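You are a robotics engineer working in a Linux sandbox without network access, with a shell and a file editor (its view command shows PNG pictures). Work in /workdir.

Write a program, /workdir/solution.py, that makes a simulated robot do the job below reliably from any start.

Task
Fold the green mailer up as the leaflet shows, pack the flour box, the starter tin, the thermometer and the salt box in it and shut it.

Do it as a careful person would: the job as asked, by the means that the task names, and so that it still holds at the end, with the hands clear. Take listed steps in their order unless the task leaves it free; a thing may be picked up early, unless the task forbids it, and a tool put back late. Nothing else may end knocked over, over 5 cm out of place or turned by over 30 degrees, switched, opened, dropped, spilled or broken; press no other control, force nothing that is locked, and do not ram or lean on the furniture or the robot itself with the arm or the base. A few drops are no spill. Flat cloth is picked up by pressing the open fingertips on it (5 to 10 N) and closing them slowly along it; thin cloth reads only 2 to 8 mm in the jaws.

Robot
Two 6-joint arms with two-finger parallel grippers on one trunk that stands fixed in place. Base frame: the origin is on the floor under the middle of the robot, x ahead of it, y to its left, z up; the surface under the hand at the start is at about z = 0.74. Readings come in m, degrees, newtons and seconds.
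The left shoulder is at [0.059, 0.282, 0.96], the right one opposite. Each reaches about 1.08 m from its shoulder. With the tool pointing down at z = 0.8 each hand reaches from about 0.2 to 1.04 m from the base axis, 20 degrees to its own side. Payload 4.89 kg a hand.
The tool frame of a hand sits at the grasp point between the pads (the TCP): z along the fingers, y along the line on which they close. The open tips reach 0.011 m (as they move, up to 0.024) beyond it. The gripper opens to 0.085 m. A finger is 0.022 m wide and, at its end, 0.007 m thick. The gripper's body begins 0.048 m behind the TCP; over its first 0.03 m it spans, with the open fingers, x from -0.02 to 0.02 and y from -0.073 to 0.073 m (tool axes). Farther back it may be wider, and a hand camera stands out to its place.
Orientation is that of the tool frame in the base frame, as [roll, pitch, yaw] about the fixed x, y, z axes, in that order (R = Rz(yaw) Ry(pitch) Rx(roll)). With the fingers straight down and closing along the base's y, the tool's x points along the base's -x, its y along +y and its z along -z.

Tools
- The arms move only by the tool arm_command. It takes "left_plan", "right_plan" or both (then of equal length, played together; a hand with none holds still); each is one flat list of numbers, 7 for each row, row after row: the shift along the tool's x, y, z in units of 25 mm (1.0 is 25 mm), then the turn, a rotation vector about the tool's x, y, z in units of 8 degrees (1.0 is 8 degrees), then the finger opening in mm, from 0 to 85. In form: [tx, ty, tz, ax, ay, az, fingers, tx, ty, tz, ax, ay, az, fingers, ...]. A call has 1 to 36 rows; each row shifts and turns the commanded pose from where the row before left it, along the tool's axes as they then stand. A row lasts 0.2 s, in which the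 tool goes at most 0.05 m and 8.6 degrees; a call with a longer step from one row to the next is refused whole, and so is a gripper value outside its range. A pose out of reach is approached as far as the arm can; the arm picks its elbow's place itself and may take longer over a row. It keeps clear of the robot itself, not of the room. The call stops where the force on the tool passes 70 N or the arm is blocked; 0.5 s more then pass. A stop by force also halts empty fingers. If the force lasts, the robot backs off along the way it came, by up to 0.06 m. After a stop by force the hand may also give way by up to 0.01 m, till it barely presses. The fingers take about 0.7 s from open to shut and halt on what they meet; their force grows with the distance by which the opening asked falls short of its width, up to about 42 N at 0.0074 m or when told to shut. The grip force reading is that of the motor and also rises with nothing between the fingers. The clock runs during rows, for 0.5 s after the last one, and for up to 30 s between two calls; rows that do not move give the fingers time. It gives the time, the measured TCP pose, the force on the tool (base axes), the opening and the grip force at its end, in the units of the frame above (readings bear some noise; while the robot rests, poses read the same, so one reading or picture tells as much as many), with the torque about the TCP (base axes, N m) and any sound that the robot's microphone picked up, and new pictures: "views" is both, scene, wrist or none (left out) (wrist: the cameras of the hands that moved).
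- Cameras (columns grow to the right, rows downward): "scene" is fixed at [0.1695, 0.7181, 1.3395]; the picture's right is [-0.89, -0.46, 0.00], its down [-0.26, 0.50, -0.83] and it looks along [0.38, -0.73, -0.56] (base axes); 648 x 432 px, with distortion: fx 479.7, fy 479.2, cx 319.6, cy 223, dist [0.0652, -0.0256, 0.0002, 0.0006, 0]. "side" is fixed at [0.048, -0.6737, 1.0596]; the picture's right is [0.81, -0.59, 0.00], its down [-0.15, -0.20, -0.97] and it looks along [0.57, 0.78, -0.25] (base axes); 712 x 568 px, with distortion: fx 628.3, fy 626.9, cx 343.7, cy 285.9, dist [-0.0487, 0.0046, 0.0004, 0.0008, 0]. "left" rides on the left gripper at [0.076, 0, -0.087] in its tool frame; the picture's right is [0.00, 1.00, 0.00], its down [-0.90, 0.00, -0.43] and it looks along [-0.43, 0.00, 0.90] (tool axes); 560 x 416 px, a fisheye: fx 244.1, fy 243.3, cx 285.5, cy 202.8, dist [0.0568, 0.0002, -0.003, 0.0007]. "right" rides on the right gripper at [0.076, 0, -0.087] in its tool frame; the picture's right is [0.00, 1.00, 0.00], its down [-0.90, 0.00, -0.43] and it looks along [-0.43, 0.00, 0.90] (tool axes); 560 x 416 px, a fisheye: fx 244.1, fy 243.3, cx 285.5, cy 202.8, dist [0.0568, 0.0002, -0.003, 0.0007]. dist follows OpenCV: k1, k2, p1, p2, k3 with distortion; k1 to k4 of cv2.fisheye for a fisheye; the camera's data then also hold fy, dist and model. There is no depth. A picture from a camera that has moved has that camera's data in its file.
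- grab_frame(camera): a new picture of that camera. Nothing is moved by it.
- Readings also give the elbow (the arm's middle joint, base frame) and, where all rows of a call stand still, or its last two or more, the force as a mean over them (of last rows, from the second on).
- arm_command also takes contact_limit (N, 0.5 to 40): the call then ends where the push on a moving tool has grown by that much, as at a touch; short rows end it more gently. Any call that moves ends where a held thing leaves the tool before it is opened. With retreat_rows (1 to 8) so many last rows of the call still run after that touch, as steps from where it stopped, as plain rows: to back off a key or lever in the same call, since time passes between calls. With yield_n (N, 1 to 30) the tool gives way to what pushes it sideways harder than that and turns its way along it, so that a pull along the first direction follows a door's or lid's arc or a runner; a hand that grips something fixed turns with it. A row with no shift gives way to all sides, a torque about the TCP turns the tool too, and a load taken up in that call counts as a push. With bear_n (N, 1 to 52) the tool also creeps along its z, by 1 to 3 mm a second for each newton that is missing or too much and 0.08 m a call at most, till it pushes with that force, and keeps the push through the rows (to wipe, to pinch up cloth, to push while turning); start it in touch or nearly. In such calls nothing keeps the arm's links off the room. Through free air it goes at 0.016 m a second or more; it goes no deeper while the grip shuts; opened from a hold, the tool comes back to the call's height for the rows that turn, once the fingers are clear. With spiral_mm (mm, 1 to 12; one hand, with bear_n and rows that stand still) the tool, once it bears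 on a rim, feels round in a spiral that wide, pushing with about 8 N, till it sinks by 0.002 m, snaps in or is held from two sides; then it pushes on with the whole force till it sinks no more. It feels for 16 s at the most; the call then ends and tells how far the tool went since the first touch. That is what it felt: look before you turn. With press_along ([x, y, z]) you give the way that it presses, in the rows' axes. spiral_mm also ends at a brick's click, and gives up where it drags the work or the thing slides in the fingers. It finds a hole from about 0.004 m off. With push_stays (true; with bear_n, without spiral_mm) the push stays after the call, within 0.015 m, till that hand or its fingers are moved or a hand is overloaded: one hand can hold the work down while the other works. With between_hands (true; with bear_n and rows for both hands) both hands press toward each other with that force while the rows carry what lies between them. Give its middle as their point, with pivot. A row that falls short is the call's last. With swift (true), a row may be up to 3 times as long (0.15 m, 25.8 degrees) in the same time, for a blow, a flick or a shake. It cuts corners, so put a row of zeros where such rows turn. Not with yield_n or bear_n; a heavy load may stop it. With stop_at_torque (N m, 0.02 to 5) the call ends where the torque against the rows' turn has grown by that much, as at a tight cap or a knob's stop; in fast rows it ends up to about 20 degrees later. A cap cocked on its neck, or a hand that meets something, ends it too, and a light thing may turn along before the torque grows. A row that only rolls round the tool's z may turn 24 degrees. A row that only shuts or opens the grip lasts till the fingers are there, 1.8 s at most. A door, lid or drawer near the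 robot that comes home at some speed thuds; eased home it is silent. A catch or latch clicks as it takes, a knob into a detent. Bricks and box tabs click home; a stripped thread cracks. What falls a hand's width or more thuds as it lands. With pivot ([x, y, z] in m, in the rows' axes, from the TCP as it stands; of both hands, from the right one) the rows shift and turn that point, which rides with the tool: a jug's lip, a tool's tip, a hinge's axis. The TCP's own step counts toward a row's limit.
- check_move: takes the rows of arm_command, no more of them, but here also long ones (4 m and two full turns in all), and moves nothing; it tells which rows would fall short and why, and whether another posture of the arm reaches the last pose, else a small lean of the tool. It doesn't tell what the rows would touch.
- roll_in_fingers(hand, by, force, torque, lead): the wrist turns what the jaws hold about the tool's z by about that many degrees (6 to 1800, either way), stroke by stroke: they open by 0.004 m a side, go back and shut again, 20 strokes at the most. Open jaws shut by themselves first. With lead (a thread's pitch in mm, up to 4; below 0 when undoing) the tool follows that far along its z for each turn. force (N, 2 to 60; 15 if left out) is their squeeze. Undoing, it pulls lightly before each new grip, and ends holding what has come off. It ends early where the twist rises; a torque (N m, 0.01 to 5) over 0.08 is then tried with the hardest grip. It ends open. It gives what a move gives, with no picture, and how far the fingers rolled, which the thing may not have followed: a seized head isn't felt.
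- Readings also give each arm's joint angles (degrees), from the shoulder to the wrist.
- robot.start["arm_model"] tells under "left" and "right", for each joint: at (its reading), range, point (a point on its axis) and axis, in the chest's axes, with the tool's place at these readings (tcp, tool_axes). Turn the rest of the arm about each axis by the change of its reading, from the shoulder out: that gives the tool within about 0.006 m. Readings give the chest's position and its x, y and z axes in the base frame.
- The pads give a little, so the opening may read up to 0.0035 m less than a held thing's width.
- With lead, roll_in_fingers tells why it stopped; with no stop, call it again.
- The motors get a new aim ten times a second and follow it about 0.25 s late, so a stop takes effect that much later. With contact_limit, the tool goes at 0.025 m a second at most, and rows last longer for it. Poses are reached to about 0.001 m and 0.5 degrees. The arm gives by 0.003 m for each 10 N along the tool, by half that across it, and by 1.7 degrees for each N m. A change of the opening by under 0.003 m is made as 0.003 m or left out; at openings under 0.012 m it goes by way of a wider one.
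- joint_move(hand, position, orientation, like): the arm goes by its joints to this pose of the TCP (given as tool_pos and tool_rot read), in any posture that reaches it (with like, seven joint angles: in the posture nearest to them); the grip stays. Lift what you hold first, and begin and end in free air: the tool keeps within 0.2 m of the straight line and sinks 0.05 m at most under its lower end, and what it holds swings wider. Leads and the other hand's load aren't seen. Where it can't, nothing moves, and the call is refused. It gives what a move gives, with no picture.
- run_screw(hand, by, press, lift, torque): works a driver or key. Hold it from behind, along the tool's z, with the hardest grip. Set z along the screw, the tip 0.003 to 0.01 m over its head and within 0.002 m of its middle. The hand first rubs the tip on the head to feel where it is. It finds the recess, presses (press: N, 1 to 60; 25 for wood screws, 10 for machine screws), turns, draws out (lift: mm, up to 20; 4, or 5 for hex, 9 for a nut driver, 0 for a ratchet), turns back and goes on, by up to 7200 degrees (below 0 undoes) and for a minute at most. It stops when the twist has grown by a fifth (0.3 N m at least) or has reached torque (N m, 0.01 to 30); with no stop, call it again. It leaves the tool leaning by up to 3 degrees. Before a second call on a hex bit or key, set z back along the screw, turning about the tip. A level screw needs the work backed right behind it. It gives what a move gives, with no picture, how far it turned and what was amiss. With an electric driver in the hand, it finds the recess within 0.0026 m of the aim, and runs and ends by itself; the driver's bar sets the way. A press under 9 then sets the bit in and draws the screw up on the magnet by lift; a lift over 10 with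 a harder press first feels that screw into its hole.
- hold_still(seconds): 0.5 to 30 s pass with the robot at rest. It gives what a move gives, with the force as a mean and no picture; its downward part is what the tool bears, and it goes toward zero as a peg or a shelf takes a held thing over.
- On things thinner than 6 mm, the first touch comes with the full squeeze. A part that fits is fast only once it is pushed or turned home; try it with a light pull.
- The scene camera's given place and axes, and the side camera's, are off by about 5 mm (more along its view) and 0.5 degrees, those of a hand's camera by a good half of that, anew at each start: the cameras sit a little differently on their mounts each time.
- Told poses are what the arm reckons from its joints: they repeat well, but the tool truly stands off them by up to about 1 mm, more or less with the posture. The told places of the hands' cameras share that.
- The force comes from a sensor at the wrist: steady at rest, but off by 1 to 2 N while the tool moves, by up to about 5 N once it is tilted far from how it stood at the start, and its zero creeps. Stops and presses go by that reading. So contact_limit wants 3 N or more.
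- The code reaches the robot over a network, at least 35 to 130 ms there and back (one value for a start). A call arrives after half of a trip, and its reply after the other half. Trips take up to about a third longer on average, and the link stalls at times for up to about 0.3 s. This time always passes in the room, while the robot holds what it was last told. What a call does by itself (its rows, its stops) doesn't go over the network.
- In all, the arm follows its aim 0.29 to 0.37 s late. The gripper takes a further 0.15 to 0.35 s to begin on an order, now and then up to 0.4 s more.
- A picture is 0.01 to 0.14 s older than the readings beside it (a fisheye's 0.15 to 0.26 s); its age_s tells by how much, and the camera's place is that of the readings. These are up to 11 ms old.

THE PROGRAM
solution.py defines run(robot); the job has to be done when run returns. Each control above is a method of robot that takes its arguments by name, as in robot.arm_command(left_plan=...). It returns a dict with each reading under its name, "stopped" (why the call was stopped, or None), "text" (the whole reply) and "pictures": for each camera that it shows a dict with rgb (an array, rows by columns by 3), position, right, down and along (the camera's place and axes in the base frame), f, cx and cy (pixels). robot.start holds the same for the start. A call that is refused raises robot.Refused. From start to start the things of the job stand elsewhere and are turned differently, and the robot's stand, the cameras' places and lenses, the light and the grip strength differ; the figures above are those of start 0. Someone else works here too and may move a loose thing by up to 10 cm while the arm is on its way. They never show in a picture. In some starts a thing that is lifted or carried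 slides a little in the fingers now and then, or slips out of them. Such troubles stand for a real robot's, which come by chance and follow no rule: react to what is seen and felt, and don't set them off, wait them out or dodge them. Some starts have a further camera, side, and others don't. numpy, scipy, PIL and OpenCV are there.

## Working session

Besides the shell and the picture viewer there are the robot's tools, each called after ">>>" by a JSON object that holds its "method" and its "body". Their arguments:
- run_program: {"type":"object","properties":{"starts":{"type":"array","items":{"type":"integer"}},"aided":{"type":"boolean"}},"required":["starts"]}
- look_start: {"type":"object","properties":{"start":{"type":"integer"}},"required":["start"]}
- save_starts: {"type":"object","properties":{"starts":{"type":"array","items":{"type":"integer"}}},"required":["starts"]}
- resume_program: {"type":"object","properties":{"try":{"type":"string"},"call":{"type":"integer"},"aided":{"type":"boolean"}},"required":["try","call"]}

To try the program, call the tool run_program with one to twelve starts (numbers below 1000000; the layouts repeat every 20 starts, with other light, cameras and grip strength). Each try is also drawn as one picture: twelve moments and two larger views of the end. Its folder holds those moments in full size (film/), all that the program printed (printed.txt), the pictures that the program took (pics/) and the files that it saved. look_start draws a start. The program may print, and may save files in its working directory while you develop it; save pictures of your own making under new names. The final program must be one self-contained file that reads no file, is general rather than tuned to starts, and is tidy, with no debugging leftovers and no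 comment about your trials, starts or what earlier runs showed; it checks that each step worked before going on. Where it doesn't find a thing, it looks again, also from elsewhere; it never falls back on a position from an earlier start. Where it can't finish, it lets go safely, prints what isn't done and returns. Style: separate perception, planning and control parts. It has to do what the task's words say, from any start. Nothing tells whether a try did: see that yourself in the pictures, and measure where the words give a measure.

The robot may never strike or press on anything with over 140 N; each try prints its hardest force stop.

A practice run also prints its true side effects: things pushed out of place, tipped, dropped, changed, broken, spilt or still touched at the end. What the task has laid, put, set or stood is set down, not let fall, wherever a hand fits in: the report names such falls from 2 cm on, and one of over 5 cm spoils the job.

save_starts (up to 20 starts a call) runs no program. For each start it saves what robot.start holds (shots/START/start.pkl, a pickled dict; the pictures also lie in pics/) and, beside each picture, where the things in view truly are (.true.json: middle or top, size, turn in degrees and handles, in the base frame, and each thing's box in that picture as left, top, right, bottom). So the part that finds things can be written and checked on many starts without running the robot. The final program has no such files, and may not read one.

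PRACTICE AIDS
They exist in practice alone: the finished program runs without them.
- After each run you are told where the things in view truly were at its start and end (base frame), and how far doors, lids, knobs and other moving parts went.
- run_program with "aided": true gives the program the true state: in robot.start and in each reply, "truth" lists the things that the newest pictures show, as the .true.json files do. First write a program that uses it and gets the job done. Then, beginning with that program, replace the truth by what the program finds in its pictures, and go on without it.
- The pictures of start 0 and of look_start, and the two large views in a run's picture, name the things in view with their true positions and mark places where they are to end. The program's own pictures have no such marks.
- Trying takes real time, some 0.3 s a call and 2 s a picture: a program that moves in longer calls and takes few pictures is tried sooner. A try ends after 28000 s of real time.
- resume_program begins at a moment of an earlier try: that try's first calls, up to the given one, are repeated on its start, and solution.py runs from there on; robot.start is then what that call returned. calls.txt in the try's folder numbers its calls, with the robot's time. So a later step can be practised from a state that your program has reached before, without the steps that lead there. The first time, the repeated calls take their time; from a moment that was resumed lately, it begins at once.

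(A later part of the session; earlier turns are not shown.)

```bash
cd /workdir && cat src/see.py; cat dev/shim.py; cat lg; cat mk; cat dev/ed.py
```

```text
# ---------------------------------------------------------------- perception

class Mailer:
    """Where the mailer is taken to be, and how far each crease is folded."""

    def __init__(self, x, y, yaw):
        self.place = {'x': x, 'y': y, 'z': TABLE, 'yaw': yaw}
        self.angles = dict.fromkeys(PANELS, 0.0)

    @property
    def origin(self):
        return V(self.place['x'], self.place['y'], self.place['z'])

    @property
    def axes(self):
        return turn(0, 0, self.place['yaw'])

    def to_base(self, pose):
        return self.origin + self.axes @ pose[0], self.axes @ pose[1], pose[2]

    def from_base(self, pose):
        return (pose[0] - self.origin) @ self.axes, self.axes.T @ pose[1], pose[2]

    def frames(self):
        """Rotations and shifts, panel by panel, from the flat blank to the base frame."""
        frames, axes = panel_frames(self.angles), self.axes
        return (axes @ np.array([frames[name][0] for name in PANELS]),
                self.origin + np.array([frames[name][1] for name in PANELS]) @ axes.T)

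    def carry(self, panels, flat):
        """Base-frame places of points of the flat blank, each on the panel with that index."""
        R, t = self.frames()
        return np.einsum('nij,nj->ni', R[panels], flat) + t[panels]


def border_table():
    """Points round all panels: the panel's index, the point, and the way along the border."""
    borders = [outline_points(outline, 5) for *_, outline in PANELS.values()]
    along = np.vstack([np.roll(border, -1, 0) - border for border in borders])
    panels = np.concatenate([np.full(len(border), i) for i, border in enumerate(borders)])
    return panels, np.vstack(borders), along


BORDER = border_table()


class Eye:
    """What has been learnt of one hand's camera: the table's colour in it, and how far its mount is off."""

    def __init__(self, picture):
        pixels = picture['rgb'][20:220, 120:440].reshape(-1, 3).astype(float)
        wood = (pixels[:, 0] > pixels[:, 1]) & (pixels[:, 1] > 1.08 * pixels[:, 2])
        self.table_colour = np.median(pixels[wood] if wood.any() else pixels, 0)
        self.error = np.zeros(6)


class View:
    """One picture of a hand's camera, with colours measured against the table's."""

    def __init__(self, picture, eye, pose, other_hand):
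        self.eye, self.picture = eye, picture
        self.position = np.asarray(picture['position'], float) * 1000
        self.axes = np.array([picture['right'], picture['down'], picture['along']], float)
        self.colour = (cv2.GaussianBlur(picture['rgb'].astype(np.float32), (0, 0), 0.7) + 3) / np.float32(eye.table_colour + 3)
        self.open = self.unhidden(pose, other_hand)
        green_over_red, blue_over_green = hues(self.colour)
        self.green = (green_over_red > 0.3) & (blue_over_green < 0.22)
        self.vote = np.where(self.green, 1, -1) * self.open

    def unhidden(self, own_hand, other_hand):
        """Pixels that lie in the lens's circle and are covered by neither hand."""
        mask = np.zeros(self.colour.shape[:2], np.uint8)
        cv2.circle(mask, (round(self.picture['cx']), round(self.picture['cy'])), 272, 1, -1)
        for (p, R, gap), body in ((own_hand, BODY[(np.hypot(*BODY[:, :2].T) < 39) & (BODY[:, 2] < -60)]), (other_hand, BODY)):
            for part in [body] + [part for side in HAND for part in finger_parts(gap, side)]:
                cv2.fillConvexPoly(mask, cv2.convexHull(np.int32(self.project(p + part @ R.T))), 0)
        return cv2.erode(mask, np.ones((13, 13), np.uint8), borderValue=0) > 0

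    def project(self, points):
        error, picture = self.eye.error, self.picture
        local = ((points - self.position) @ self.axes.T - error[:3]) @ turn(*error[3:])
        radius = np.hypot(local[..., 0], local[..., 1]) + 1e-9
        angle = np.minimum(np.arctan2(radius, local[..., 2]), 1.7)
        bent = angle * np.polyval([*picture['dist'][::-1], 1], angle ** 2)
        return local[..., :2] * (bent / radius)[..., None] * (picture['f'], picture['fy']) + (picture['cx'], picture['cy'])

    def visible_border(self, mailer):
        """The border points on those faces of the panels that are turned to the camera."""
        panels, points, _ = BORDER
        R, t = mailer.frames()
        inner_face = np.einsum('ni,ni->n', self.position - t, R[:, :, 2]) > CARD / 2
        return np.c_[points, CARD * inner_face[panels]]

    def cover(self, mailer):
        """The pixels that the mailer would fill."""
        panels = BORDER[0]
        pixels = np.int32(16 * self.project(mailer.carry(panels, self.visible_border(mailer))))
        mask = np.zeros(self.colour.shape[:2], np.uint8)
        for i in range(len(PANELS)):
            cv2.fillPoly(mask, [pixels[panels == i]], 1, shift=4)
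        return mask

    def from_above(self, centre, span, step=1.0):
        """Colours and visibility of a level square round a point; columns run along x, rows along y."""
        offsets = np.arange(-span, span + 1, step)
        pixels = self.project(centre + np.dstack([*np.meshgrid(offsets, offsets), np.zeros((len(offsets),) * 2)]))
        return sample(self.colour, pixels), sample(self.open, pixels) > 0.99


def hues(colour):
    """How much greener than red, and bluer than green, a colour is than the table's."""
    logs = np.log(np.maximum(colour, 1e-3))
    return logs[..., 1] - logs[..., 0], logs[..., 2] - logs[..., 1]


def sample(image, pixels):
    """Interpolated values of the image at a 2-D array of pixels; zero outside it."""
    return cv2.remap(np.float32(image), np.float32(pixels), None, cv2.INTER_LINEAR)


def silhouette_edges(view, mailer, reach):
    """Matches points of the mailer's silhouette with the nearest end of the green across it.

    Gives their panels, places on the blank, normals in the picture and matched pixels, and how many were sought.
    """
    panels, _, along = BORDER
    flat = view.visible_border(mailer) + np.c_[along / 2, np.zeros(len(along))]
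    pixels = view.project(mailer.carry(panels, flat))
    tangent = view.project(mailer.carry(panels, flat + np.c_[along / 10, np.zeros(len(along))])) - pixels
    normal = tangent[:, ::-1] * (1, -1) / (np.linalg.norm(tangent, axis=1, keepdims=True) + 1e-9)

    def across(image, distances):
        return sample(image, pixels[:, None] + normal[:, None] * np.asarray(distances, float)[:, None])

    covered = across(view.cover(mailer), (-5, -2.5, 2.5, 5))
    balance = covered @ (1, 1, -1, -1)
    normal *= np.where(balance < 0, -1, 1)[:, None]
    sought = (np.abs(balance) > 1.9) & (across(view.open, (-3, 0, 3)).min(1) > 0.99)
    distances = np.arange(-reach - 3, reach + 3.1, 0.5)
    greenness = across(view.colour[..., 1] - view.colour[..., 0], distances)
    green, clear = across(view.green, distances) > 0.5, across(view.open, distances) > 0.99
    fall = greenness[:, :-2] - greenness[:, 2:]
    before, peak, after = fall[:, 4:-6], fall[:, 5:-5], fall[:, 6:-4]
    edge = (peak > before) & (peak >= after) & (peak > 0.012) & green[:, 1:-11] & ~green[:, 11:-1] & clear[:, 11:-1]
    nearest = np.argmax(edge * peak / (1 + np.abs(distances[6:-6]) / 3), 1)
    rows = np.flatnonzero(sought & edge.any(1))
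    before, peak, after = (values[rows, nearest[rows]] for values in (before, peak, after))
    offset = distances[6:-6][nearest[rows]] + 0.25 * (after - before) / (2 * peak - before - after)
    return panels[rows], flat[rows], normal[rows], pixels[rows] + normal[rows] * offset[:, None], sought.sum()


def fit(views, mailer, creases=(), cameras=False, reaches=(16, 10, 6, 4, 3, 3)):
    """Moves the mailer's place, these creases and perhaps the cameras' mounts till its silhouette fits the views.

    Gives, for each view, the share of the silhouette that then lies on an edge of the green.
    """
    unknowns = [(mailer.place, 'x', 30), (mailer.place, 'y', 30), (mailer.place, 'yaw', 15)]
    unknowns += [(mailer.angles, name, 6) for name in creases]
    if cameras:
        unknowns += [(eye.error, i, 2.5 if i < 3 else 0.3) for eye in {view.eye for view in views} for i in range(6)]
    spread = np.array([sigma for *_, sigma in unknowns])
    moved = np.zeros(len(unknowns))
    for reach in reaches:
        edges = [silhouette_edges(view, mailer, reach) for view in views]

        def misses():
            return np.concatenate([np.sum((view.project(mailer.carry(panels, flat)) - pixels) * normal, 1)
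                                   for view, (panels, flat, normal, pixels, _) in zip(views, edges)])

        miss, slopes = misses(), []
        for holder, key, _ in unknowns:
            holder[key] += 0.05
            slopes.append((misses() - miss) / 0.05)
            holder[key] -= 0.05
        slopes, step = np.array(slopes).T, np.zeros(len(unknowns))
        for _ in range(5):
            weighted = slopes.T / (1 + ((miss + slopes @ step) / (reach / 3)) ** 2)
            step = -np.linalg.solve(weighted @ slopes + np.diag(spread ** -2.0), weighted @ miss + moved / spread ** 2)
        for (holder, key, _), change in zip(unknowns, step):
            holder[key] += change
        moved += step
    close = np.split(np.abs(misses()) < 1.5, np.cumsum([len(edge[0]) for edge in edges]))
    return [hits.sum() / max(edge[-1], 20) for hits, edge in zip(close, edges)]


def search(views, mailer, span, swing):
    """Puts the mailer, folded as it is, where most of it falls on green, within this distance and turn of its place."""
    panels, points, _ = BORDER
    middles = np.array([points[panels == i].mean(0) for i in range(len(PANELS))])
    inner = np.c_[0.85 * points + 0.15 * middles[panels], np.full(len(points), CARD / 2)]
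    shape = ((mailer.carry(panels, inner) - mailer.origin) @ mailer.axes)[::7]
    votes = [cv2.GaussianBlur(np.float32(view.vote), (0, 0), 3) for view in views]
    for span, swing, steps in ((span, swing, round(span / 9) + 1), (18, 7, 7)):
        offsets = np.linspace(-span, span, steps)
        places = mailer.origin + np.array([(x, y, 0) for x in offsets for y in offsets])
        yaws = mailer.place['yaw'] + np.linspace(-swing, swing, max(round(swing / 4), 5))
        scores = [sum(sample(vote, view.project(places[:, None] + shape @ turn(0, 0, yaw).T)).sum(1)
                      for view, vote in zip(views, votes)) for yaw in yaws]
        best_yaw, best_place = np.unravel_index(np.argmax(scores), np.shape(scores))
        mailer.place.update(x=places[best_place, 0], y=places[best_place, 1], yaw=yaws[best_yaw])


def agreement(views, mailer):
    """Green pixels less other pixels in the area that the mailer would fill."""
    return sum(np.sum(view.vote * view.cover(mailer)) for view in views)


def choose(views, mailer, choices):
    """Folds some creases in that one of these ways which agrees best with the views; in doubt, they stay as they are."""
    choices, scores = [{name: mailer.angles[name] for name in choices[0]}, *choices], []
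    for angles in choices:
        mailer.angles.update(angles)
        scores.append(agreement(views, mailer) - 60 * (angles != choices[0]))
    mailer.angles.update(choices[int(np.argmax(scores))])


def locate(views, mailer, doubts):
    """Brings the mailer's place and angles into line with the views, and tells how well they then fit."""
    def refined(trial):
        fit(views, trial, reaches=(16, 10, 6))
        for choices in doubts:
            choose(views, trial, choices)
        loose = [name for name, angle in trial.angles.items() if angle > 10 and angle != 90 and 'ear' not in name]
        return np.mean(fit(views, trial, loose)), trial

    def after_search():
        trial = copy.deepcopy(mailer)
        search(views, trial, 130, 36)
        return refined(trial)

    support, best = refined(copy.deepcopy(mailer))
    if support < 0.6:
        support, best = max((support, best), after_search(), key=lambda result: result[0])
    mailer.place, mailer.angles = best.place, best.angles
    return support


def displaced(view, mailer):
    """Whether the view shows the mailer clearly elsewhere than it is taken to be."""
    trial = copy.deepcopy(mailer)
    if fit([view], trial)[0] < 0.4:
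        search([view], trial, 130, 36)
        fit([view], trial)
    shift = np.linalg.norm(trial.origin - mailer.origin) + 1.5 * abs(trial.place['yaw'] - mailer.place['yaw'])
    return shift > 7 and agreement([view], trial) > 1.03 * agreement([view], mailer)


def table_colour(view, mailer):
    """The usual colour in the picture at some distance round the flat blank."""
    cover = view.cover(mailer)
    ring = cv2.dilate(cover, np.ones((51, 51), np.uint8)) > cv2.dilate(cover, np.ones((21, 21), np.uint8))
    return np.median(view.picture['rgb'][ring & view.open], 0)


Sighting = namedtuple('Sighting', 'centre yaw')


def item_mask(colour, item):
    green_over_red, blue_over_green = hues(colour)
    if item.colour == 'blue':
        return (green_over_red > 0.18) & (blue_over_green > np.maximum(0.27, green_over_red - 0.2))
    if item.colour == 'red':
        return green_over_red < -0.22
    table = cv2.medianBlur(np.uint8(np.clip(colour[..., 2] * 100, 0, 255)), 121) / 100
    return (colour[..., 2] > 1.2 * table) & (blue_over_green > 0.05) & (np.abs(green_over_red - 0.05) < 0.25)


def patches(mask):
    """Convex hulls of the mask's patches, each alone and joined with its close neighbours."""
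    for bridge in (5, 25):
        count, labels, boxes, _ = cv2.connectedComponentsWithStats(cv2.dilate(mask, np.ones((bridge, bridge), np.uint8)))
        for label, (x, y, width, height, _) in list(enumerate(boxes))[1:count]:
            window = np.s_[y:y + height, x:x + width]
            yield cv2.convexHull(cv2.findNonZero(mask[window] * (labels[window] == label))) + np.int32((x, y))


def find_item(view, item, around, span):
    """Where the item stands, if its top lies within this distance of a point at the top's height; else None."""
    colour, seen = view.from_above(around, span + 60)
    mask = cv2.medianBlur(np.uint8(item_mask(colour, item) & seen), 3)
    best, least = None, 15
    for hull in patches(mask):
        middle, (length, width), yaw = cv2.minAreaRect(hull)
        filled = cv2.contourArea(hull) / max(length * width, 1)
        middle = around[:2] - span - 60 + middle
        if item.colour != 'white':
            flank = (view.position[:2] - middle) * item.height / 2 / (view.position[2] - around[2])
            middle -= flank / 2
            length, width = (length, width) - np.abs(flank @ turn(0, 0, yaw)[:2, :2])
        if length < width:
            length, width, yaw = width, length, yaw + 90
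        misfit = abs(length - item.length) + abs(width - item.width) + 35 * abs(filled - (0.8 if item.round else 0.94))
        ring = V(*middle, around[2]) + [(item.length / 2 + 25) * V(cos(a), sin(a), 0) for a in range(0, 360, 10)]
        if misfit < least and np.abs(middle - around[:2]).max() <= span and clutter(view, ring) < 0.6:
            best, least = Sighting(V(*middle, around[2] - item.height), yaw), misfit
    return best


def clutter(view, points):
    """The share of these points, taken level with the things' tops, at which the view doesn't show bare table."""
    green_over_red, blue_over_green = hues(sample(view.colour, view.project(points)[None]))
    return np.mean((np.abs(green_over_red) > 0.15) | (np.abs(blue_over_green) > 0.1))


# ================= DEV SHIM
import builtins as _b, traceback as _tb
_LOG=open('log.txt','w')
def print(*a):
    _b.print(*a,file=_LOG,flush=True)
    if str(a[0]).startswith(('FAILED','Stopped','The mailer')): _b.print(*a)
np.set_printoptions(precision=1, suppress=True, linewidth=200)
SHORT={'front':'F','back':'B','lid':'L','tuck':'T',**{f'{h} {n}':h[0]+t for h in HAND.values() for n,t in (('front ear','fe'),('back ear','be'),('outer','o'),('top','t'),('inner','i'),('wing','w'))}}
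TRUE={'front':'front wall','back':'back wall','lid':'lid','tuck':'tuck flap',**{f'{h} {n}':f'{h} {t}' for h in HAND.values() for n,t in (('front ear','front ear'),('back ear','back ear'),('outer','outer wall'),('top','wall top'),('inner','inner wall'),('wing','lid wing'))}}
class Spy:
    def __init__(s,r): s.r=r; s.n=0; s.truth={}; s.start=r.start; s.Refused=r.Refused; s.t=0; s.peak=0; s.job=None
    def __getattr__(s,name):
        def f(**k):
            s.n+=1; rep=getattr(s.r,name)(**k); s.t=rep.get('time_s',s.t)
            for t in rep.get('truth') or []: s.truth[t['name']]=t
            if name=='check_move': print('   check:',rep['text'][:300])
            if name=='arm_command':
                extra=[l[:200] for l in rep['text'].split('\n') if not l.startswith(('left_','right_','chest','time_s','left joints','right joints','stopped','stops so far'))]
                why=rep['stopped']
                if extra or why: print(f'   [{s.n}]',extra or '',(why or '')[:70])
                if VERBOSE and s.job: print(f'     [{s.n}]',' '.join(f"{h[0]} {s.job.mailer.from_base((V(*rep[h+'_tool_pos'])*1000,np.eye(3),0))[0]} F{V(*rep[h+'_contact_force'])@s.job.mailer.axes} g{rep[h+'_opening']*1000:.1f}" for h in HAND.values() if h+'_plan' in k))
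            return rep
        return f
VERBOSE=1
def true_place(T):
    m=T.get('green mailer')
    if not m: return None
    piv={'front wall':(-54.3,0),'back wall':(54.3,0),'left outer wall':(0,94),'right outer wall':(0,-94)}
    P=[(V(0,0),m['centre'])]+[(V(*q),T['green mailer '+k]['pivot']) for k,q in piv.items() if 'pivot' in T.get('green mailer '+k,{})]
    a=np.array([complex(*p[0]) for p in P]); w=np.array([complex(*p[1][:2])*1000 for p in P])
    y0=np.exp(1j*np.radians(m['yaw']+90)); y0*=np.sign(y0.real); r=np.sum((w-w.mean())*np.conj(a-a.mean()))+y0*12000; r/=abs(r)
    o=(w-a*r).mean(); return V(o.real,o.imag,np.degrees(np.angle(r)))
SUPPORT=[]
_locate=locate
def locate(*a):
    q=_locate(*a); SUPPORT.append(q); return q
_look=Job.look
def look(job,*doubts):
    spy=job.hands.robot; spy.truth={}; SUPPORT.clear()
    try: _look(job,*doubts)
    finally:
        m=job.mailer; T=spy.truth; p=true_place(T)
        err='' if p is None else f"err {(V(m.place['x']-p[0],m.place['y']-p[1],0)@m.axes)[:2]} {m.place['yaw']-p[2]:.1f}"
        A=[]
        for k,v in SHORT.items():
            t=T.get('green mailer '+TRUE[k],{}).get('now'); e=m.angles[k]
            if abs(e)>2 or (t is not None and abs(t)>2): A.append(f'{v}={e:.0f}'+('' if t is None else f'/{t:.0f}'))
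        print(f"LOOK [{spy.n}] t{spy.t:.0f} q {np.round(SUPPORT,2).tolist()} at {m.place['x']:.1f} {m.place['y']:.1f} {m.place['yaw']:.1f} {err} |",' '.join(A))
        print('      STATE',spy.n,repr(dict(place={k:float(v) for k,v in m.place.items()},angles={k:round(float(v),2) for k,v in m.angles.items() if v},lead=job.lead,done=sorted(job.done),
              eyes={s:(np.round(e.error,3).tolist(),np.round(e.table_colour,1).tolist()) for s,e in job.hands.eyes.items()},aim={s:(a[0].tolist(),a[1].tolist(),float(a[2])) for s,a in job.hands.aim.items()})))
Job.look=look
def _traced(name):
    f=getattr(Job,name)
    def g(job,*a):
        spy=job.hands.robot; print(f'DO [{spy.n}] {name}',*[getattr(x,'name',x) for x in a if not callable(x)])
        try: return f(job,*a)
        except Failed as e: print(f'FAILED [{spy.n}] {name}: {e}'); raise
    setattr(Job,name,g)
for _n in ('crease_front','crease_back','raise_wall','slide_into_reach','fold_ears','right_back_wall','roll_side_wall','fold_wing','shut_lid','pack'): _traced(_n)
_sight=Job.sight
def sight(job,view,item,around,span):
    f=_sight(job,view,item,around,span); t=job.hands.robot.truth.get(item.name); m=job.mailer
    print(f'   sight {item.name} span {span}:',f and (f.centre[:2],round(f.yaw)),'true',t and (((V(*t['centre'])*1000-m.origin)@m.axes),round(t['yaw']-m.place['yaw']),t['tilt']))
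    return f
Job.sight=sight
RESUME=None
_run=run
_init=Job.__init__
def init(job,robot):
    robot.job=job
    if RESUME: robot.start=dict(robot.start,pictures={h:{'rgb':np.full((416,560,3),100,np.uint8)} for h in HAND.values()})
    _init(job,robot)
    if RESUME:
        R=RESUME; job.mailer.place.update(R['place']); job.mailer.angles.update(R['angles']); job.lead=R['lead']; job.done=set(R['done'])
        for s in HAND:
            job.hands.eyes[s].error[:]=R['eyes'][s][0]; job.hands.eyes[s].table_colour=V(*R['eyes'][s][1]); a=R['aim'][s]; job.hands.aim[s]=(V(*a[0]),np.array(a[1]),a[2])
        robot.n=R['call']; job.find_mailer=job.look
Job.__init__=init
def run(robot):
    try: _run(Spy(robot))
    except Exception: print('FAILED',_tb.format_exc()[-900:])
#!/bin/bash
# ./lg RUN [from to]: summary, or the verbose lines between two call numbers
f=$(ls -d runs/$1*)/log.txt
if [ -z "$2" ]; then grep -E '^(LOOK|FAILED|Stopped|The mailer|   sight|NOTE)|heard|^DO' $f | grep -v '^DO.*\(crease\|raise\|slide\)' | cut -c1-${W:-210}
else python3 - $f $2 $3 <<'P'
import sys,re
n=0
for l in open(sys.argv[1]):
    if 'STATE' in l: continue
    m=re.match(r'\s*(?:\w+ )?\[(\d+)\]',l)
    if m: n=int(m[1])
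    if int(sys.argv[2])<=n<=int(sys.argv[3]): print(l.rstrip()[:200].strip())
P
fi
#!/bin/bash
# ./mk : final program;  ./mk dev [extra.py] : with the logging shim
cd /workdir
cat src/geo.py src/see.py src/plan.py src/control.py > solution.py
if [ "$1" = dev ]; then cat dev/shim.py ${2:-/dev/null} >> solution.py; fi
python3 -m py_compile solution.py && rm -rf __pycache__
def sub(f,a,b):
    f=f if '/' in f else f'src/{f}.py'; s=open(f).read(); assert s.count(a)==1,(f,a,s.count(a)); open(f,'w').write(s.replace(a,b))
def cut(f,a,b,new):
    f=f if '/' in f else f'src/{f}.py'; s=open(f).read(); i=s.index(a); j=s.index(b,i) if b else len(s); open(f,'w').write(s[:i]+new+s[j:])
```

>>> {"method": "run_program", "body": {"starts": [16,6], "aided": true}}

```text
start 16: the program ran to its end; ended at 919 s after 422 calls; force stops 0; side effects: none; picture: runs/040_start16/film.png
truly, at the start (base frame, m): green mailer middle [0.692, -0.007, 0.741], turned -121.0 degrees; flour box middle [0.653, 0.217, 0.748], turned -10.0 degrees; green mailer inside top [0.696, -0.009, 0.743], turned -121.0 degrees; starter tin middle [0.57, 0.33, 0.749], turned 137.0 degrees; thermometer middle [0.606, -0.296, 0.748], turned 50.0 degrees; salt box middle [0.783, -0.337, 0.748], turned -45.0 degrees; green mailer right inner wall middle [0.597, -0.167, 0.741], turned to 0.0 degrees (shut 90.0, open 0.0); green mailer right wall top middle [0.614, -0.14, 0.741], turned to 0.0 degrees (shut 90.0, open 0.0); green mailer right outer wall middle [0.63, -0.112, 0.741], turned to -0.0 degrees (shut 90.0, open 0.0); green mailer right front ear middle [0.564, -0.063, 0.741], turned to -0.0 degrees (shut 90.0, open 0.0); green mailer right back ear middle [0.705, -0.146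, 0.741], turned to 0.0 degrees (shut 90.0, open 0.0); green mailer left front ear middle [0.68, 0.133, 0.741], turned to -0.0 degrees (shut 90.0, open 0.0); green mailer front wall middle [0.621, 0.035, 0.741], turned to 0.0 degrees (shut 90.0, open 0.0); green mailer right lid wing middle [0.782, -0.179, 0.741], turned to 0.0 degrees (shut 90.0, open 0.0); green mailer left outer wall middle [0.754, 0.099, 0.741], turned to -0.0 degrees (shut 90.0, open 0.0); green mailer back wall middle [0.764, -0.049, 0.741], turned to -0.0 degrees (shut 90.0, open 0.0)
truly, at the end (base frame, m): green mailer middle [0.667, -0.047, 0.741], turned -103.0 degrees; flour box middle [0.675, -0.013, 0.751], turned -13.0 degrees; green mailer inside top [0.671, -0.048, 0.743], turned -103.0 degrees; starter tin middle [0.673, -0.009, 0.769], turned 137.0 degrees; thermometer middle [0.661, -0.078, 0.751], turned 77.0 degrees; salt box middle [0.661, -0.077, 0.768], turned -14.0 degrees; green mailer right wall top middle [0.647, -0.135, 0.8], turned to 85.5 degrees (shut 90.0, open 0.0); green mailer left wall top middle [0.688, 0.041, 0.8], turned to 83.6 degrees (shut 90.0, open 0.0); green mailer right outer wall middle [0.646, -0.138, 0.771], turned to 89.5 degrees (shut 90.0, open 0.0); green mailer left outer wall middle [0.689, 0.044, 0.771], turned to 89.6 degrees (shut 90.0, open 0.0); green mailer right back ear middle [0.676, -0.142, 0.769], turned to 89.5 degrees (shut 90.0, open 0.0); green mailer right lid wing middle [0.651, -0.123, 0.777], turned to 101.7 degrees (shut 90.0, open 0.0); green mailer right inner wall middle [0.647, -0.131, 0.772], turned to 93.8 degrees (shut 90.0, open 0.0); green mailer left back ear middle [0.717, 0.034, 0.769], turned to 89.5 degrees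 (shut 90.0, open 0.0); green mailer left inner wall middle [0.687, 0.037, 0.772], turned to 95.6 degrees (shut 90.0, open 0.0); green mailer left lid wing middle [0.686, 0.029, 0.777], turned to 100.5 degrees (shut 90.0, open 0.0)
truly, parts that move: green mailer right inner wall turns from 90 (shut) to 0 (open) degrees: 0 at the start, 0 to 110.4 on the way, 93.8 at the end; green mailer right wall top turns from 90 (shut) to 0 (open) degrees: 0 at the start, 0 to 99.3 on the way, 85.5 at the end; green mailer right outer wall turns from 90 (shut) to 0 (open) degrees: -0 at the start, -0 to 90.3 on the way, 89.5 at the end; green mailer right front ear turns from 90 (shut) to 0 (open) degrees: -0 at the start, -68 to 153.7 on the way, 89.5 at the end; green mailer right back ear turns from 90 (shut) to 0 (open) degrees: 0 at the start, -73.5 to 150.5 on the way, 89.5 at the end; green mailer left front ear turns from 90 (shut) to 0 (open) degrees: -0 at the start, -68 to 144.5 on the way, 89.5 at the end; green mailer front wall turns from 90 (shut) to 0 (open) degrees: 0 at the start, 0 to 159.4 on the way, 89.8 at the end; green mailer right lid wing turns from 90 (shut) to 0 (open) degrees: 0 at the start, 0 to 169.8 on the way, 101.7 at the end
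Stopped: could not fold the lid. Not done: shut it.

start 6: the program ran to its end; ended at 939 s after 442 calls; force stops 0; side effects: none; picture: runs/040_start6/film.png
truly, at the start (base frame, m): green mailer middle [0.443, 0.016, 0.741], turned -86.0 degrees; flour box middle [0.625, 0.364, 0.748], turned -142.0 degrees; green mailer inside top [0.447, 0.016, 0.743], turned -86.0 degrees; starter tin middle [0.515, 0.294, 0.749], turned 5.0 degrees; thermometer middle [0.668, -0.25, 0.748], turned -13.0 degrees; salt box middle [0.661, -0.152, 0.748], turned -171.0 degrees; green mailer right inner wall middle [0.457, -0.171, 0.741], turned to 0.0 degrees (shut 90.0, open 0.0); green mailer right wall top middle [0.455, -0.139, 0.741], turned to 0.0 degrees (shut 90.0, open 0.0); green mailer right back ear middle [0.533, -0.092, 0.741], turned to 0.0 degrees (shut 90.0, open 0.0); green mailer right outer wall middle [0.453, -0.107, 0.741], turned to -0.0 degrees (shut 90.0, open 0.0); green mailer right lid wing middle [0.616, -0.075, 0.741], turned to 0.0 degrees (shut 90.0, open 0.0); green mailer right front ear middle [0.37, -0.104, 0.741], turned to -0.0 degrees (shut 90.0, open 0.0); letter o block middle [0.572, -0.415, 0.753], turned -170.0 degrees; letter h block middle [0.502, -0.425, 0.753], turned -87.0 degrees; warmer lid middle [0.687, 0.53, 0.755], turned -90.0 degrees; letter s block middle [0.437, -0.42, 0.753], turned -82.0 degrees
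truly, at the end (base frame, m): green mailer middle [0.556, 0.037, 0.741], turned -86.0 degrees; flour box middle [0.552, 0.072, 0.751], turned -175.0 degrees; green mailer inside top [0.56, 0.037, 0.743], turned -86.0 degrees; starter tin middle [0.553, 0.073, 0.769], turned 8.0 degrees; thermometer middle [0.557, 0.003, 0.751], turned -85.0 degrees; salt box middle [0.557, 0.004, 0.768], turned -174.0 degrees; green mailer left wall top middle [0.549, 0.127, 0.8], turned to 88.3 degrees (shut 90.0, open 0.0); green mailer right wall top middle [0.562, -0.053, 0.8], turned to 84.7 degrees (shut 90.0, open 0.0); green mailer left outer wall middle [0.549, 0.13, 0.771], turned to 89.5 degrees (shut 90.0, open 0.0); green mailer left back ear middle [0.579, 0.129, 0.769], turned to 89.5 degrees (shut 90.0, open 0.0); green mailer right outer wall middle [0.563, -0.056, 0.771], turned to 89.5 degrees (shut 90.0, open 0.0); green mailer left inner wall middle [0.549, 0.123, 0.771], turned to 91.0 degrees (shut 90.0, open 0.0); green mailer left lid wing middle [0.551, 0.114, 0.777], turned to 102.4 degrees (shut 90.0, open 0.0); green mailer right back ear middle [0.592, -0.051, 0.769], turned to 89.5 degrees (shut 90.0, open 0.0); green mailer right inner wall middle [0.562, -0.049, 0.772], turned to 94.6 degrees (shut 90.0, open 0.0); green mailer right lid wing middle [0.563, -0.041, 0.776], turned to 99.7 degrees (shut 90.0, open 0.0)
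truly, parts that move: green mailer right inner wall turns from 90 (shut) to 0 (open) degrees: 0 at the start, 0 to 109.5 on the way, 94.6 at the end; green mailer right wall top turns from 90 (shut) to 0 (open) degrees: 0 at the start, -0.8 to 98.5 on the way, 84.7 at the end; green mailer right back ear turns from 90 (shut) to 0 (open) degrees: 0 at the start, -74.8 to 150.1 on the way, 89.5 at the end; green mailer right outer wall turns from 90 (shut) to 0 (open) degrees: -0 at the start, -2.2 to 90.4 on the way, 89.5 at the end; green mailer right lid wing turns from 90 (shut) to 0 (open) degrees: 0 at the start, 0 to 166.9 on the way, 99.7 at the end; green mailer right front ear turns from 90 (shut) to 0 (open) degrees: -0 at the start, -70.6 to 142.8 on the way, 89.5 at the end; green mailer left inner wall turns from 90 (shut) to 0 (open) degrees: 0 at the start, 0 to 110.3 on the way, 91 at the end; green mailer left wall top turns from 90 (shut) to 0 (open) degrees: 0 at the start, 0 to 98.6 on the way, 88.3 at the end
FAILED [243] pack: the starter tin is not in the jaws
Stopped: could not fold the lid. Not done: shut it.
```

```bash
cd /workdir && W=250 ./lg 040_start16; echo; W=250 ./lg 040_start6
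```

```text
LOOK [4] t5 q [0.9] at 695.4 -8.6 -30.7 err [ 3.6 -0.1] 0.1 | 
LOOK [11] t15 q [0.9] at 695.4 -8.4 -30.6 err [ 3.5 -0. ] 0.1 | 
LOOK [25] t37 q [0.98] at 692.4 -6.1 -30.9 err [-0.2  0.5] -0.2 | 
LOOK [44] t70 q [0.97] at 694.5 -6.5 -31.1 err [-0.6  0.7] -0.3 | F=33/33
LOOK [63] t113 q [0.94] at 692.9 -4.8 -31.8 err [-0.4  0.9] -0.5 | F=36/36 B=34/34
LOOK [80] t165 q [0.84] at 692.4 -3.5 -32.1 err [0.1 1.2] -0.2 | F=35 B=99 lbe=-38/-41 rbe=-38/-41
LOOK [96] t215 q [0.73] at 698.4 -4.7 -30.8 err [-0.2  1.3] -0.6 | F=95/95 B=98 lfe=-38/-38 lbe=-38/-41 rfe=-38/-38 rbe=-38/-41
LOOK [108] t238 q [0.8] at 668.5 -44.9 -10.6 err [-0.4  1.2] -0.4 | F=90/90 B=94/94 lfe=-38/-38 lbe=-38/-41 rfe=-38/-38 rbe=-38/-41
DO [108] fold_ears -1
LOOK [126] t285 q [0.82] at 668.3 -45.6 -10.6 err [-0.8  1. ] -0.6 | F=91/90 B=82/82 lfe=-38/-38 lbe=-38/-40 rfe=80/86 rbe=80/84
DO [126] fold_ears 1
LOOK [144] t332 q [0.79] at 666.4 -45.9 -11.0 err [-1.   0.9] -0.2 | F=92/90 B=81/80 lfe=80/80 lbe=80/84 rfe=80/86 rbe=80/84
DO [144] right_back_wall
LOOK [159] t362 q [0.81] at 666.6 -45.8 -11.2 err [-0.6  0.9] -0.1 | F=92/90 B=93/92 lfe=80/80 lbe=80/84 rfe=80/86 rbe=80/84
DO [159] roll_side_wall -1
   [175] ['heard: click, click'] 
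LOOK [183] t414 q [0.74] at 667.3 -45.2 -11.5 err [-1.   1.3] -0.4 | F=92/90 B=90 lfe=80/80 lbe=80/84 rfe=90/90 rbe=90/90 ro=90/90 rt=90/86 ri=90/94
DO [183] roll_side_wall 1
   [199] ['heard: click, click'] 
LOOK [207] t466 q [0.72] at 665.0 -45.1 -11.8 err [-1.3  1.1] -0.0 | F=93/90 B=90 lfe=90/90 lbe=90/90 lo=90/90 lt=90/83 li=90/96 rfe=90/90 rbe=90/90 ro=90/90 rt=90/86 ri=90/94
DO [207] pack flour box
   sight flour box span 260: (array([-64.8, 256.2]), 181) true (array([-65.3, 254.2,   7.8]), 2, 0)
   sight flour box span 25: (array([-64.2, 255.8]), 181) true (array([-65.3, 254.2,   7.8]), 2, 0)
   sight flour box span 8: (array([-64.1, 255.6]), 182) true (array([-65.3, 254.2,   7.8]), 2, 0)
LOOK [231] t494 q [0.72] at 665.2 -44.9 -11.7 err [-1.1  1.4] 0.1 | F=93/90 B=90/90 lfe=90/90 lbe=90/90 lo=90/90 lt=90/83 li=90/96 rfe=90 rbe=90/90 ro=90/90 rt=90/86 ri=90/94
DO [231] pack starter tin
   sight starter tin span 260: (array([-168.8,  351.4]), 192) true (array([-169. ,  347.9,    8.8]), 149, 0)
   sight starter tin span 25: (array([-168.6,  349.2]), 57) true (array([-169. ,  347.9,    8.8]), 149, 0)
   sight starter tin span 8: (array([-168.2,  349.8]), 102) true (array([-169. ,  347.9,    8.8]), 149, 0)
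LOOK [254] t522 q [0.72] at 665.2 -45.0 -11.7 err [-1.   1.2] 0.1 | F=93 B=90 lfe=90 lbe=90/90 lo=90/90 lt=90/83 li=90 rfe=90 rbe=90/90 ro=90/90 rt=90/86 ri=90/94
DO [254] pack thermometer
   sight thermometer span 260: (array([  -9.1, -257.1]), 151) true (array([  -7. , -257.8,    7.8]), 62, 0)
   sight thermometer span 25: (array([  -8.2, -256.1]), 152) true (array([  -7. , -257.8,    7.8]), 62, 0)
   sight thermometer span 8: (array([  -8.2, -256.4]), 151) true (array([  -7. , -257.8,    7.8]), 62, 0)
LOOK [278] t550 q [0.73] at 665.4 -45.2 -11.9 err [-0.8  1.1] -0.2 | F=93/90 B=90/90 lfe=90 lbe=90/90 lo=90/90 lt=90/83 li=90 rfe=90/90 rbe=90/90 ro=90/90 rt=90/86 ri=90/94
DO [278] pack salt box
   sight salt box span 260: None true (array([ 175.2, -261.3,    7.8]), -33, 0)
   sight salt box span 260: (array([ 175.1, -261.1]), 147) true (array([ 175.2, -261.3,    7.8]), -33, 0)
   sight salt box span 25: (array([ 174.6, -259.9]), 147) true (array([ 175.2, -261.3,    7.8]), -33, 0)
   sight salt box span 8: (array([ 174.9, -260.1]), 147) true (array([ 175.2, -261.3,    7.8]), -33, 0)
LOOK [304] t581 q [0.73] at 665.2 -45.1 -11.9 err [-1.1  1. ] -0.1 | F=93 B=90 lfe=90 lbe=90/90 lo=90/90 lt=90/83 li=90 rfe=90 rbe=90/90 ro=90/90 rt=90/86 ri=90/94
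DO [304] fold_wing -1
LOOK [318] t630 q [0.76] at 662.7 -45.2 -12.5 err [-2.2  0.9] -0.4 | F=94/90 B=88/89 lfe=90/90 lbe=90/90 lo=90/90 lt=90/83 li=90/96 rfe=90/90 rbe=90/90 ro=90/90 rt=90/86 ri=90/94 rw=103/102
DO [318] fold_wing 1
LOOK [332] t678 q [0.82] at 660.5 -44.9 -13.1 err [-2.1  0.7] -0.6 | F=94/90 B=88/89 lfe=90/90 lbe=90/90 lo=90/90 lt=90/83 li=90 lw=102/101 rfe=90/90 rbe=90/90 ro=90/90 rt=90/86 ri=90/94 rw=105/102
DO [332] shut_lid
LOOK [354] t739 q [0.82] at 663.0 -44.8 -12.7 err [-1.3  1. ] -0.5 | F=92/89 B=89 L=82/92 T=96/88 lfe=90/90 lbe=90/90 lo=90/90 lt=90/83 li=90/96 lw=103/101 rfe=90 rbe=90/90 ro=90/90 rt=90/86 ri=90/94 rw=106/102
DO [354] shut_lid
LOOK [376] t800 q [0.75] at 664.6 -45.3 -12.9 err [-0.6  1.1] -0.4 | F=91/90 B=90 L=81/92 T=95/88 lfe=90/90 lbe=90/90 lo=90/90 lt=90/83 li=90/96 lw=105/101 rfe=90 rbe=90/90 ro=90/90 rt=90/86 ri=90/94 rw=107/102
DO [376] shut_lid
LOOK [398] t858 q [0.81] at 665.5 -45.4 -13.3 err [-0.8  1.5] -0.3 | F=91/90 B=90 L=81/92 T=95/88 lfe=90/90 lbe=90/90 lo=90/90 lt=90/84 li=90/96 lw=106/100 rfe=90 rbe=90/90 ro=90/90 rt=90/86 ri=90/94 rw=108/102
DO [398] shut_lid
LOOK [420] t917 q [0.82] at 666.9 -45.8 -13.6 err [-0.6  1.1] -0.6 | F=91/90 B=90 L=81/92 T=95/88 lfe=90/90 lbe=90/90 lo=90/90 lt=90/84 li=90/96 lw=107/100 rfe=90 rbe=90/90 ro=90/90 rt=90/86 ri=90/94 rw=109/102
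Stopped: could not fold the lid. Not done: shut it.

LOOK [4] t4 q [0.7] at 441.5 14.0 4.3 err [-1.6 -1.9] 0.1 | 
LOOK [11] t14 q [0.68] at 441.4 13.8 4.3 err [-2. -2.] 0.1 | 
LOOK [25] t35 q [0.97] at 443.3 14.2 4.9 err [ 0.1 -1.8] 0.7 | 
LOOK [44] t69 q [0.98] at 443.9 13.7 5.3 err [-0.4 -1.2] 0.6 | F=35/33
LOOK [63] t111 q [0.96] at 443.0 13.6 5.4 err [-0.1 -1.2] 0.5 | F=37/36 B=39/39
LOOK [80] t165 q [0.78] at 442.5 13.2 5.7 err [ 0.4 -0.8] 0.7 | F=36 B=99 lbe=-38/-42 rbe=-38/-42
LOOK [96] t215 q [0.63] at 449.6 13.5 4.2 err [ 0.6 -1.1] 0.3 | F=95/96 B=98 lfe=-38/-40 lbe=-38/-42 rfe=-38/-40 rbe=-38/-42
LOOK [108] t239 q [0.71] at 554.6 34.4 1.9 err [-0.4 -0.3] 0.7 | F=92/90 B=97/96 lfe=-38/-40 lbe=-38/-42 rfe=-38/-40 rbe=-38/-42
DO [108] fold_ears 1
LOOK [126] t286 q [0.8] at 555.7 33.9 2.2 err [-0.1 -1.1] 0.5 | F=92/90 B=82/82 lfe=80/86 lbe=80/82 rfe=-38/-40 rbe=-38/-42
DO [126] fold_ears -1
LOOK [144] t332 q [0.82] at 554.7 33.9 2.7 err [-0.2 -0.8] 0.5 | F=91/90 B=80/80 lfe=80/86 lbe=80/82 rfe=80/80 rbe=80/84
DO [144] right_back_wall
LOOK [159] t361 q [0.85] at 556.0 34.3 3.0 err [-0.2 -0.9] 0.9 | F=93/90 B=93/92 lfe=80/86 lbe=80/82 rfe=80/80 rbe=80/84
DO [159] roll_side_wall 1
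   [175] ['heard: click, click'] 
LOOK [183] t414 q [0.75] at 556.2 34.3 3.4 err [-0.6 -0.9] 0.6 | F=93/90 B=89 lfe=90/90 lbe=90/90 lo=90/90 lt=90/89 li=90/90 rfe=80/79 rbe=80/84
DO [183] roll_side_wall -1
   [199] ['heard: click, click'] 
LOOK [207] t466 q [0.72] at 555.3 34.6 4.0 err [-1.3 -0.4] 0.7 | F=94/90 B=89 lfe=90/90 lbe=90/90 lo=90/90 lt=90/89 li=90/90 rfe=90/90 rbe=90/90 ro=90/90 rt=90/84 ri=90/95
DO [207] pack flour box
   sight flour box span 260: (array([ 88.2, 323.8]), 35) true (array([ 92.3, 323.8,   7.9]), -146, 0)
   sight flour box span 25: (array([ 90.8, 322.8]), 35) true (array([ 92.3, 323.8,   7.9]), -146, 0)
   sight flour box span 8: (array([ 90.7, 323.1]), 34) true (array([ 92.3, 323.8,   7.9]), -146, 0)
LOOK [231] t494 q [0.74] at 555.9 34.4 3.9 err [-0.8 -0.5] 0.7 | F=94/90 B=90/89 lfe=90/90 lbe=90/90 lo=90/90 lt=90/89 li=90/90 rfe=90 rbe=90/90 ro=90/90 rt=90/84 ri=90
DO [231] pack starter tin
   sight starter tin span 260: (array([-25.7, 260.8]), 86) true (array([-23.2, 261.8,   8.9]), 1, 0)
   sight starter tin span 25: (array([-24.2, 260.7]), 176) true (array([-23.2, 261.8,   8.9]), 1, 0)
   sight starter tin span 8: (array([-23.7, 261.2]), 176) true (array([-23.2, 261.8,   8.9]), 1, 0)
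FAILED [243] pack: the starter tin is not in the jaws
LOOK [248] t512 q [0.71] at 556.0 34.5 3.8 err [-0.7 -0.5] 0.6 | F=94 B=90 lfe=90/90 lbe=90/90 lo=90/90 lt=90/89 li=90/90 rfe=90 rbe=90/90 ro=90/90 rt=90/84 ri=90
DO [248] pack starter tin
   sight starter tin span 260: (array([ 57.4, 224.6]), 138) true (array([ 62.3, 227.9,   8.9]), 3, 0)
   sight starter tin span 25: (array([ 60.6, 227.4]), 86) true (array([ 62.3, 227.9,   8.9]), 3, 0)
   sight starter tin span 8: (array([ 61.1, 227.3]), 176) true (array([ 62.3, 227.9,   8.9]), 3, 0)
LOOK [271] t541 q [0.71] at 555.6 33.8 3.7 err [-1.2 -1.2] 0.5 | F=94 B=90 lfe=90 lbe=90/90 lo=90/90 lt=90/89 li=90/90 rfe=90 rbe=90/90 ro=90/90 rt=90/84 ri=90
DO [271] pack thermometer
   sight thermometer span 260: None true (array([  93.6, -290.5,    7.9]), -17, 0)
   sight thermometer span 260: (array([  95.5, -290.7]), 74) true (array([  93.6, -290.5,    7.9]), -17, 0)
   sight thermometer span 25: (array([  95.7, -291.5]), 74) true (array([  93.6, -290.5,    7.9]), -17, 0)
   sight thermometer span 8: (array([  95., -290.]), 74) true (array([  93.6, -290.5,    7.9]), -17, 0)
LOOK [298] t576 q [0.72] at 555.6 34.6 4.0 err [-1.  -0.3] 0.8 | F=94/90 B=90/89 lfe=90 lbe=90/90 lo=90/90 lt=90/89 li=90 rfe=90/90 rbe=90/90 ro=90/90 rt=90/84 ri=90/95
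DO [298] pack salt box
   sight salt box span 260: None true (array([  92.1, -193.5,    7.9]), -175, 0)
   sight salt box span 260: (array([  92.8, -193.3]), 4) true (array([  92.1, -193.5,    7.9]), -175, 0)
   sight salt box span 25: (array([  94.2, -194. ]), 5) true (array([  92.1, -193.5,    7.9]), -175, 0)
   sight salt box span 8: (array([  94.9, -193.5]), 5) true (array([  92.1, -193.5,    7.9]), -175, 0)
LOOK [324] t607 q [0.68] at 554.9 33.9 3.1 err [-0.8 -1.4] 0.3 | F=94 B=91 lfe=90 lbe=90/90 lo=90/90 lt=90/89 li=90/90 rfe=90 rbe=90/90 ro=90/90 rt=90/84 ri=90
DO [324] fold_wing 1
LOOK [338] t655 q [0.73] at 552.1 34.9 3.5 err [-1.9  0.1] 0.4 | F=94/90 B=88/89 lfe=90/90 lbe=90/90 lo=90/90 lt=90/89 li=90 lw=106/103 rfe=90/90 rbe=90/90 ro=90/90 rt=90/84 ri=90/95
DO [338] fold_wing -1
LOOK [352] t703 q [0.75] at 551.1 35.4 4.1 err [-1.3 -0.3] 0.5 | F=95/90 B=88/89 lfe=90/90 lbe=90/90 lo=90/90 lt=90/89 li=90/90 lw=106/103 rfe=90/90 rbe=90/90 ro=90/90 rt=90/84 ri=90 rw=101/100
DO [352] shut_lid
LOOK [374] t763 q [0.77] at 551.9 35.6 4.2 err [-2.2 -0.4] 0.4 | F=93/89 B=88 L=83/91 T=87/88 lfe=90 lbe=90/90 lo=90/90 lt=90/88 li=90/91 lw=107/102 rfe=90/90 rbe=90/90 ro=90/90 rt=90/84 ri=90/95 rw=103/100
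DO [374] shut_lid
LOOK [396] t821 q [0.78] at 553.9 35.8 4.3 err [-0.5 -0.8] 0.4 | F=91/89 B=90 L=81/92 T=89/88 lfe=90 lbe=90/90 lo=90/90 lt=90/88 li=90/91 lw=108/102 rfe=90/90 rbe=90/90 ro=90/90 rt=90/84 ri=90/95 rw=105/100
DO [396] shut_lid
LOOK [418] t878 q [0.79] at 554.9 35.5 4.6 err [-0.2 -1.5] 0.4 | F=91/90 B=90 L=80/92 T=91/88 lfe=90 lbe=90/90 lo=90/90 lt=90/88 li=90/91 lw=109/102 rfe=90/90 rbe=90/90 ro=90/90 rt=90/84 ri=90/95 rw=106/100
DO [418] shut_lid
LOOK [440] t936 q [0.82] at 556.4 35.5 4.8 err [ 0.2 -1.5] 0.6 | F=90/90 B=90 L=80/92 T=94/88 lfe=90 lbe=90/90 lo=90/90 lt=90/88 li=90/91 lw=110/102 rfe=90/90 rbe=90/90 ro=90/90 rt=90/85 ri=90/95 rw=107/100
Stopped: could not fold the lid. Not done: shut it.
```

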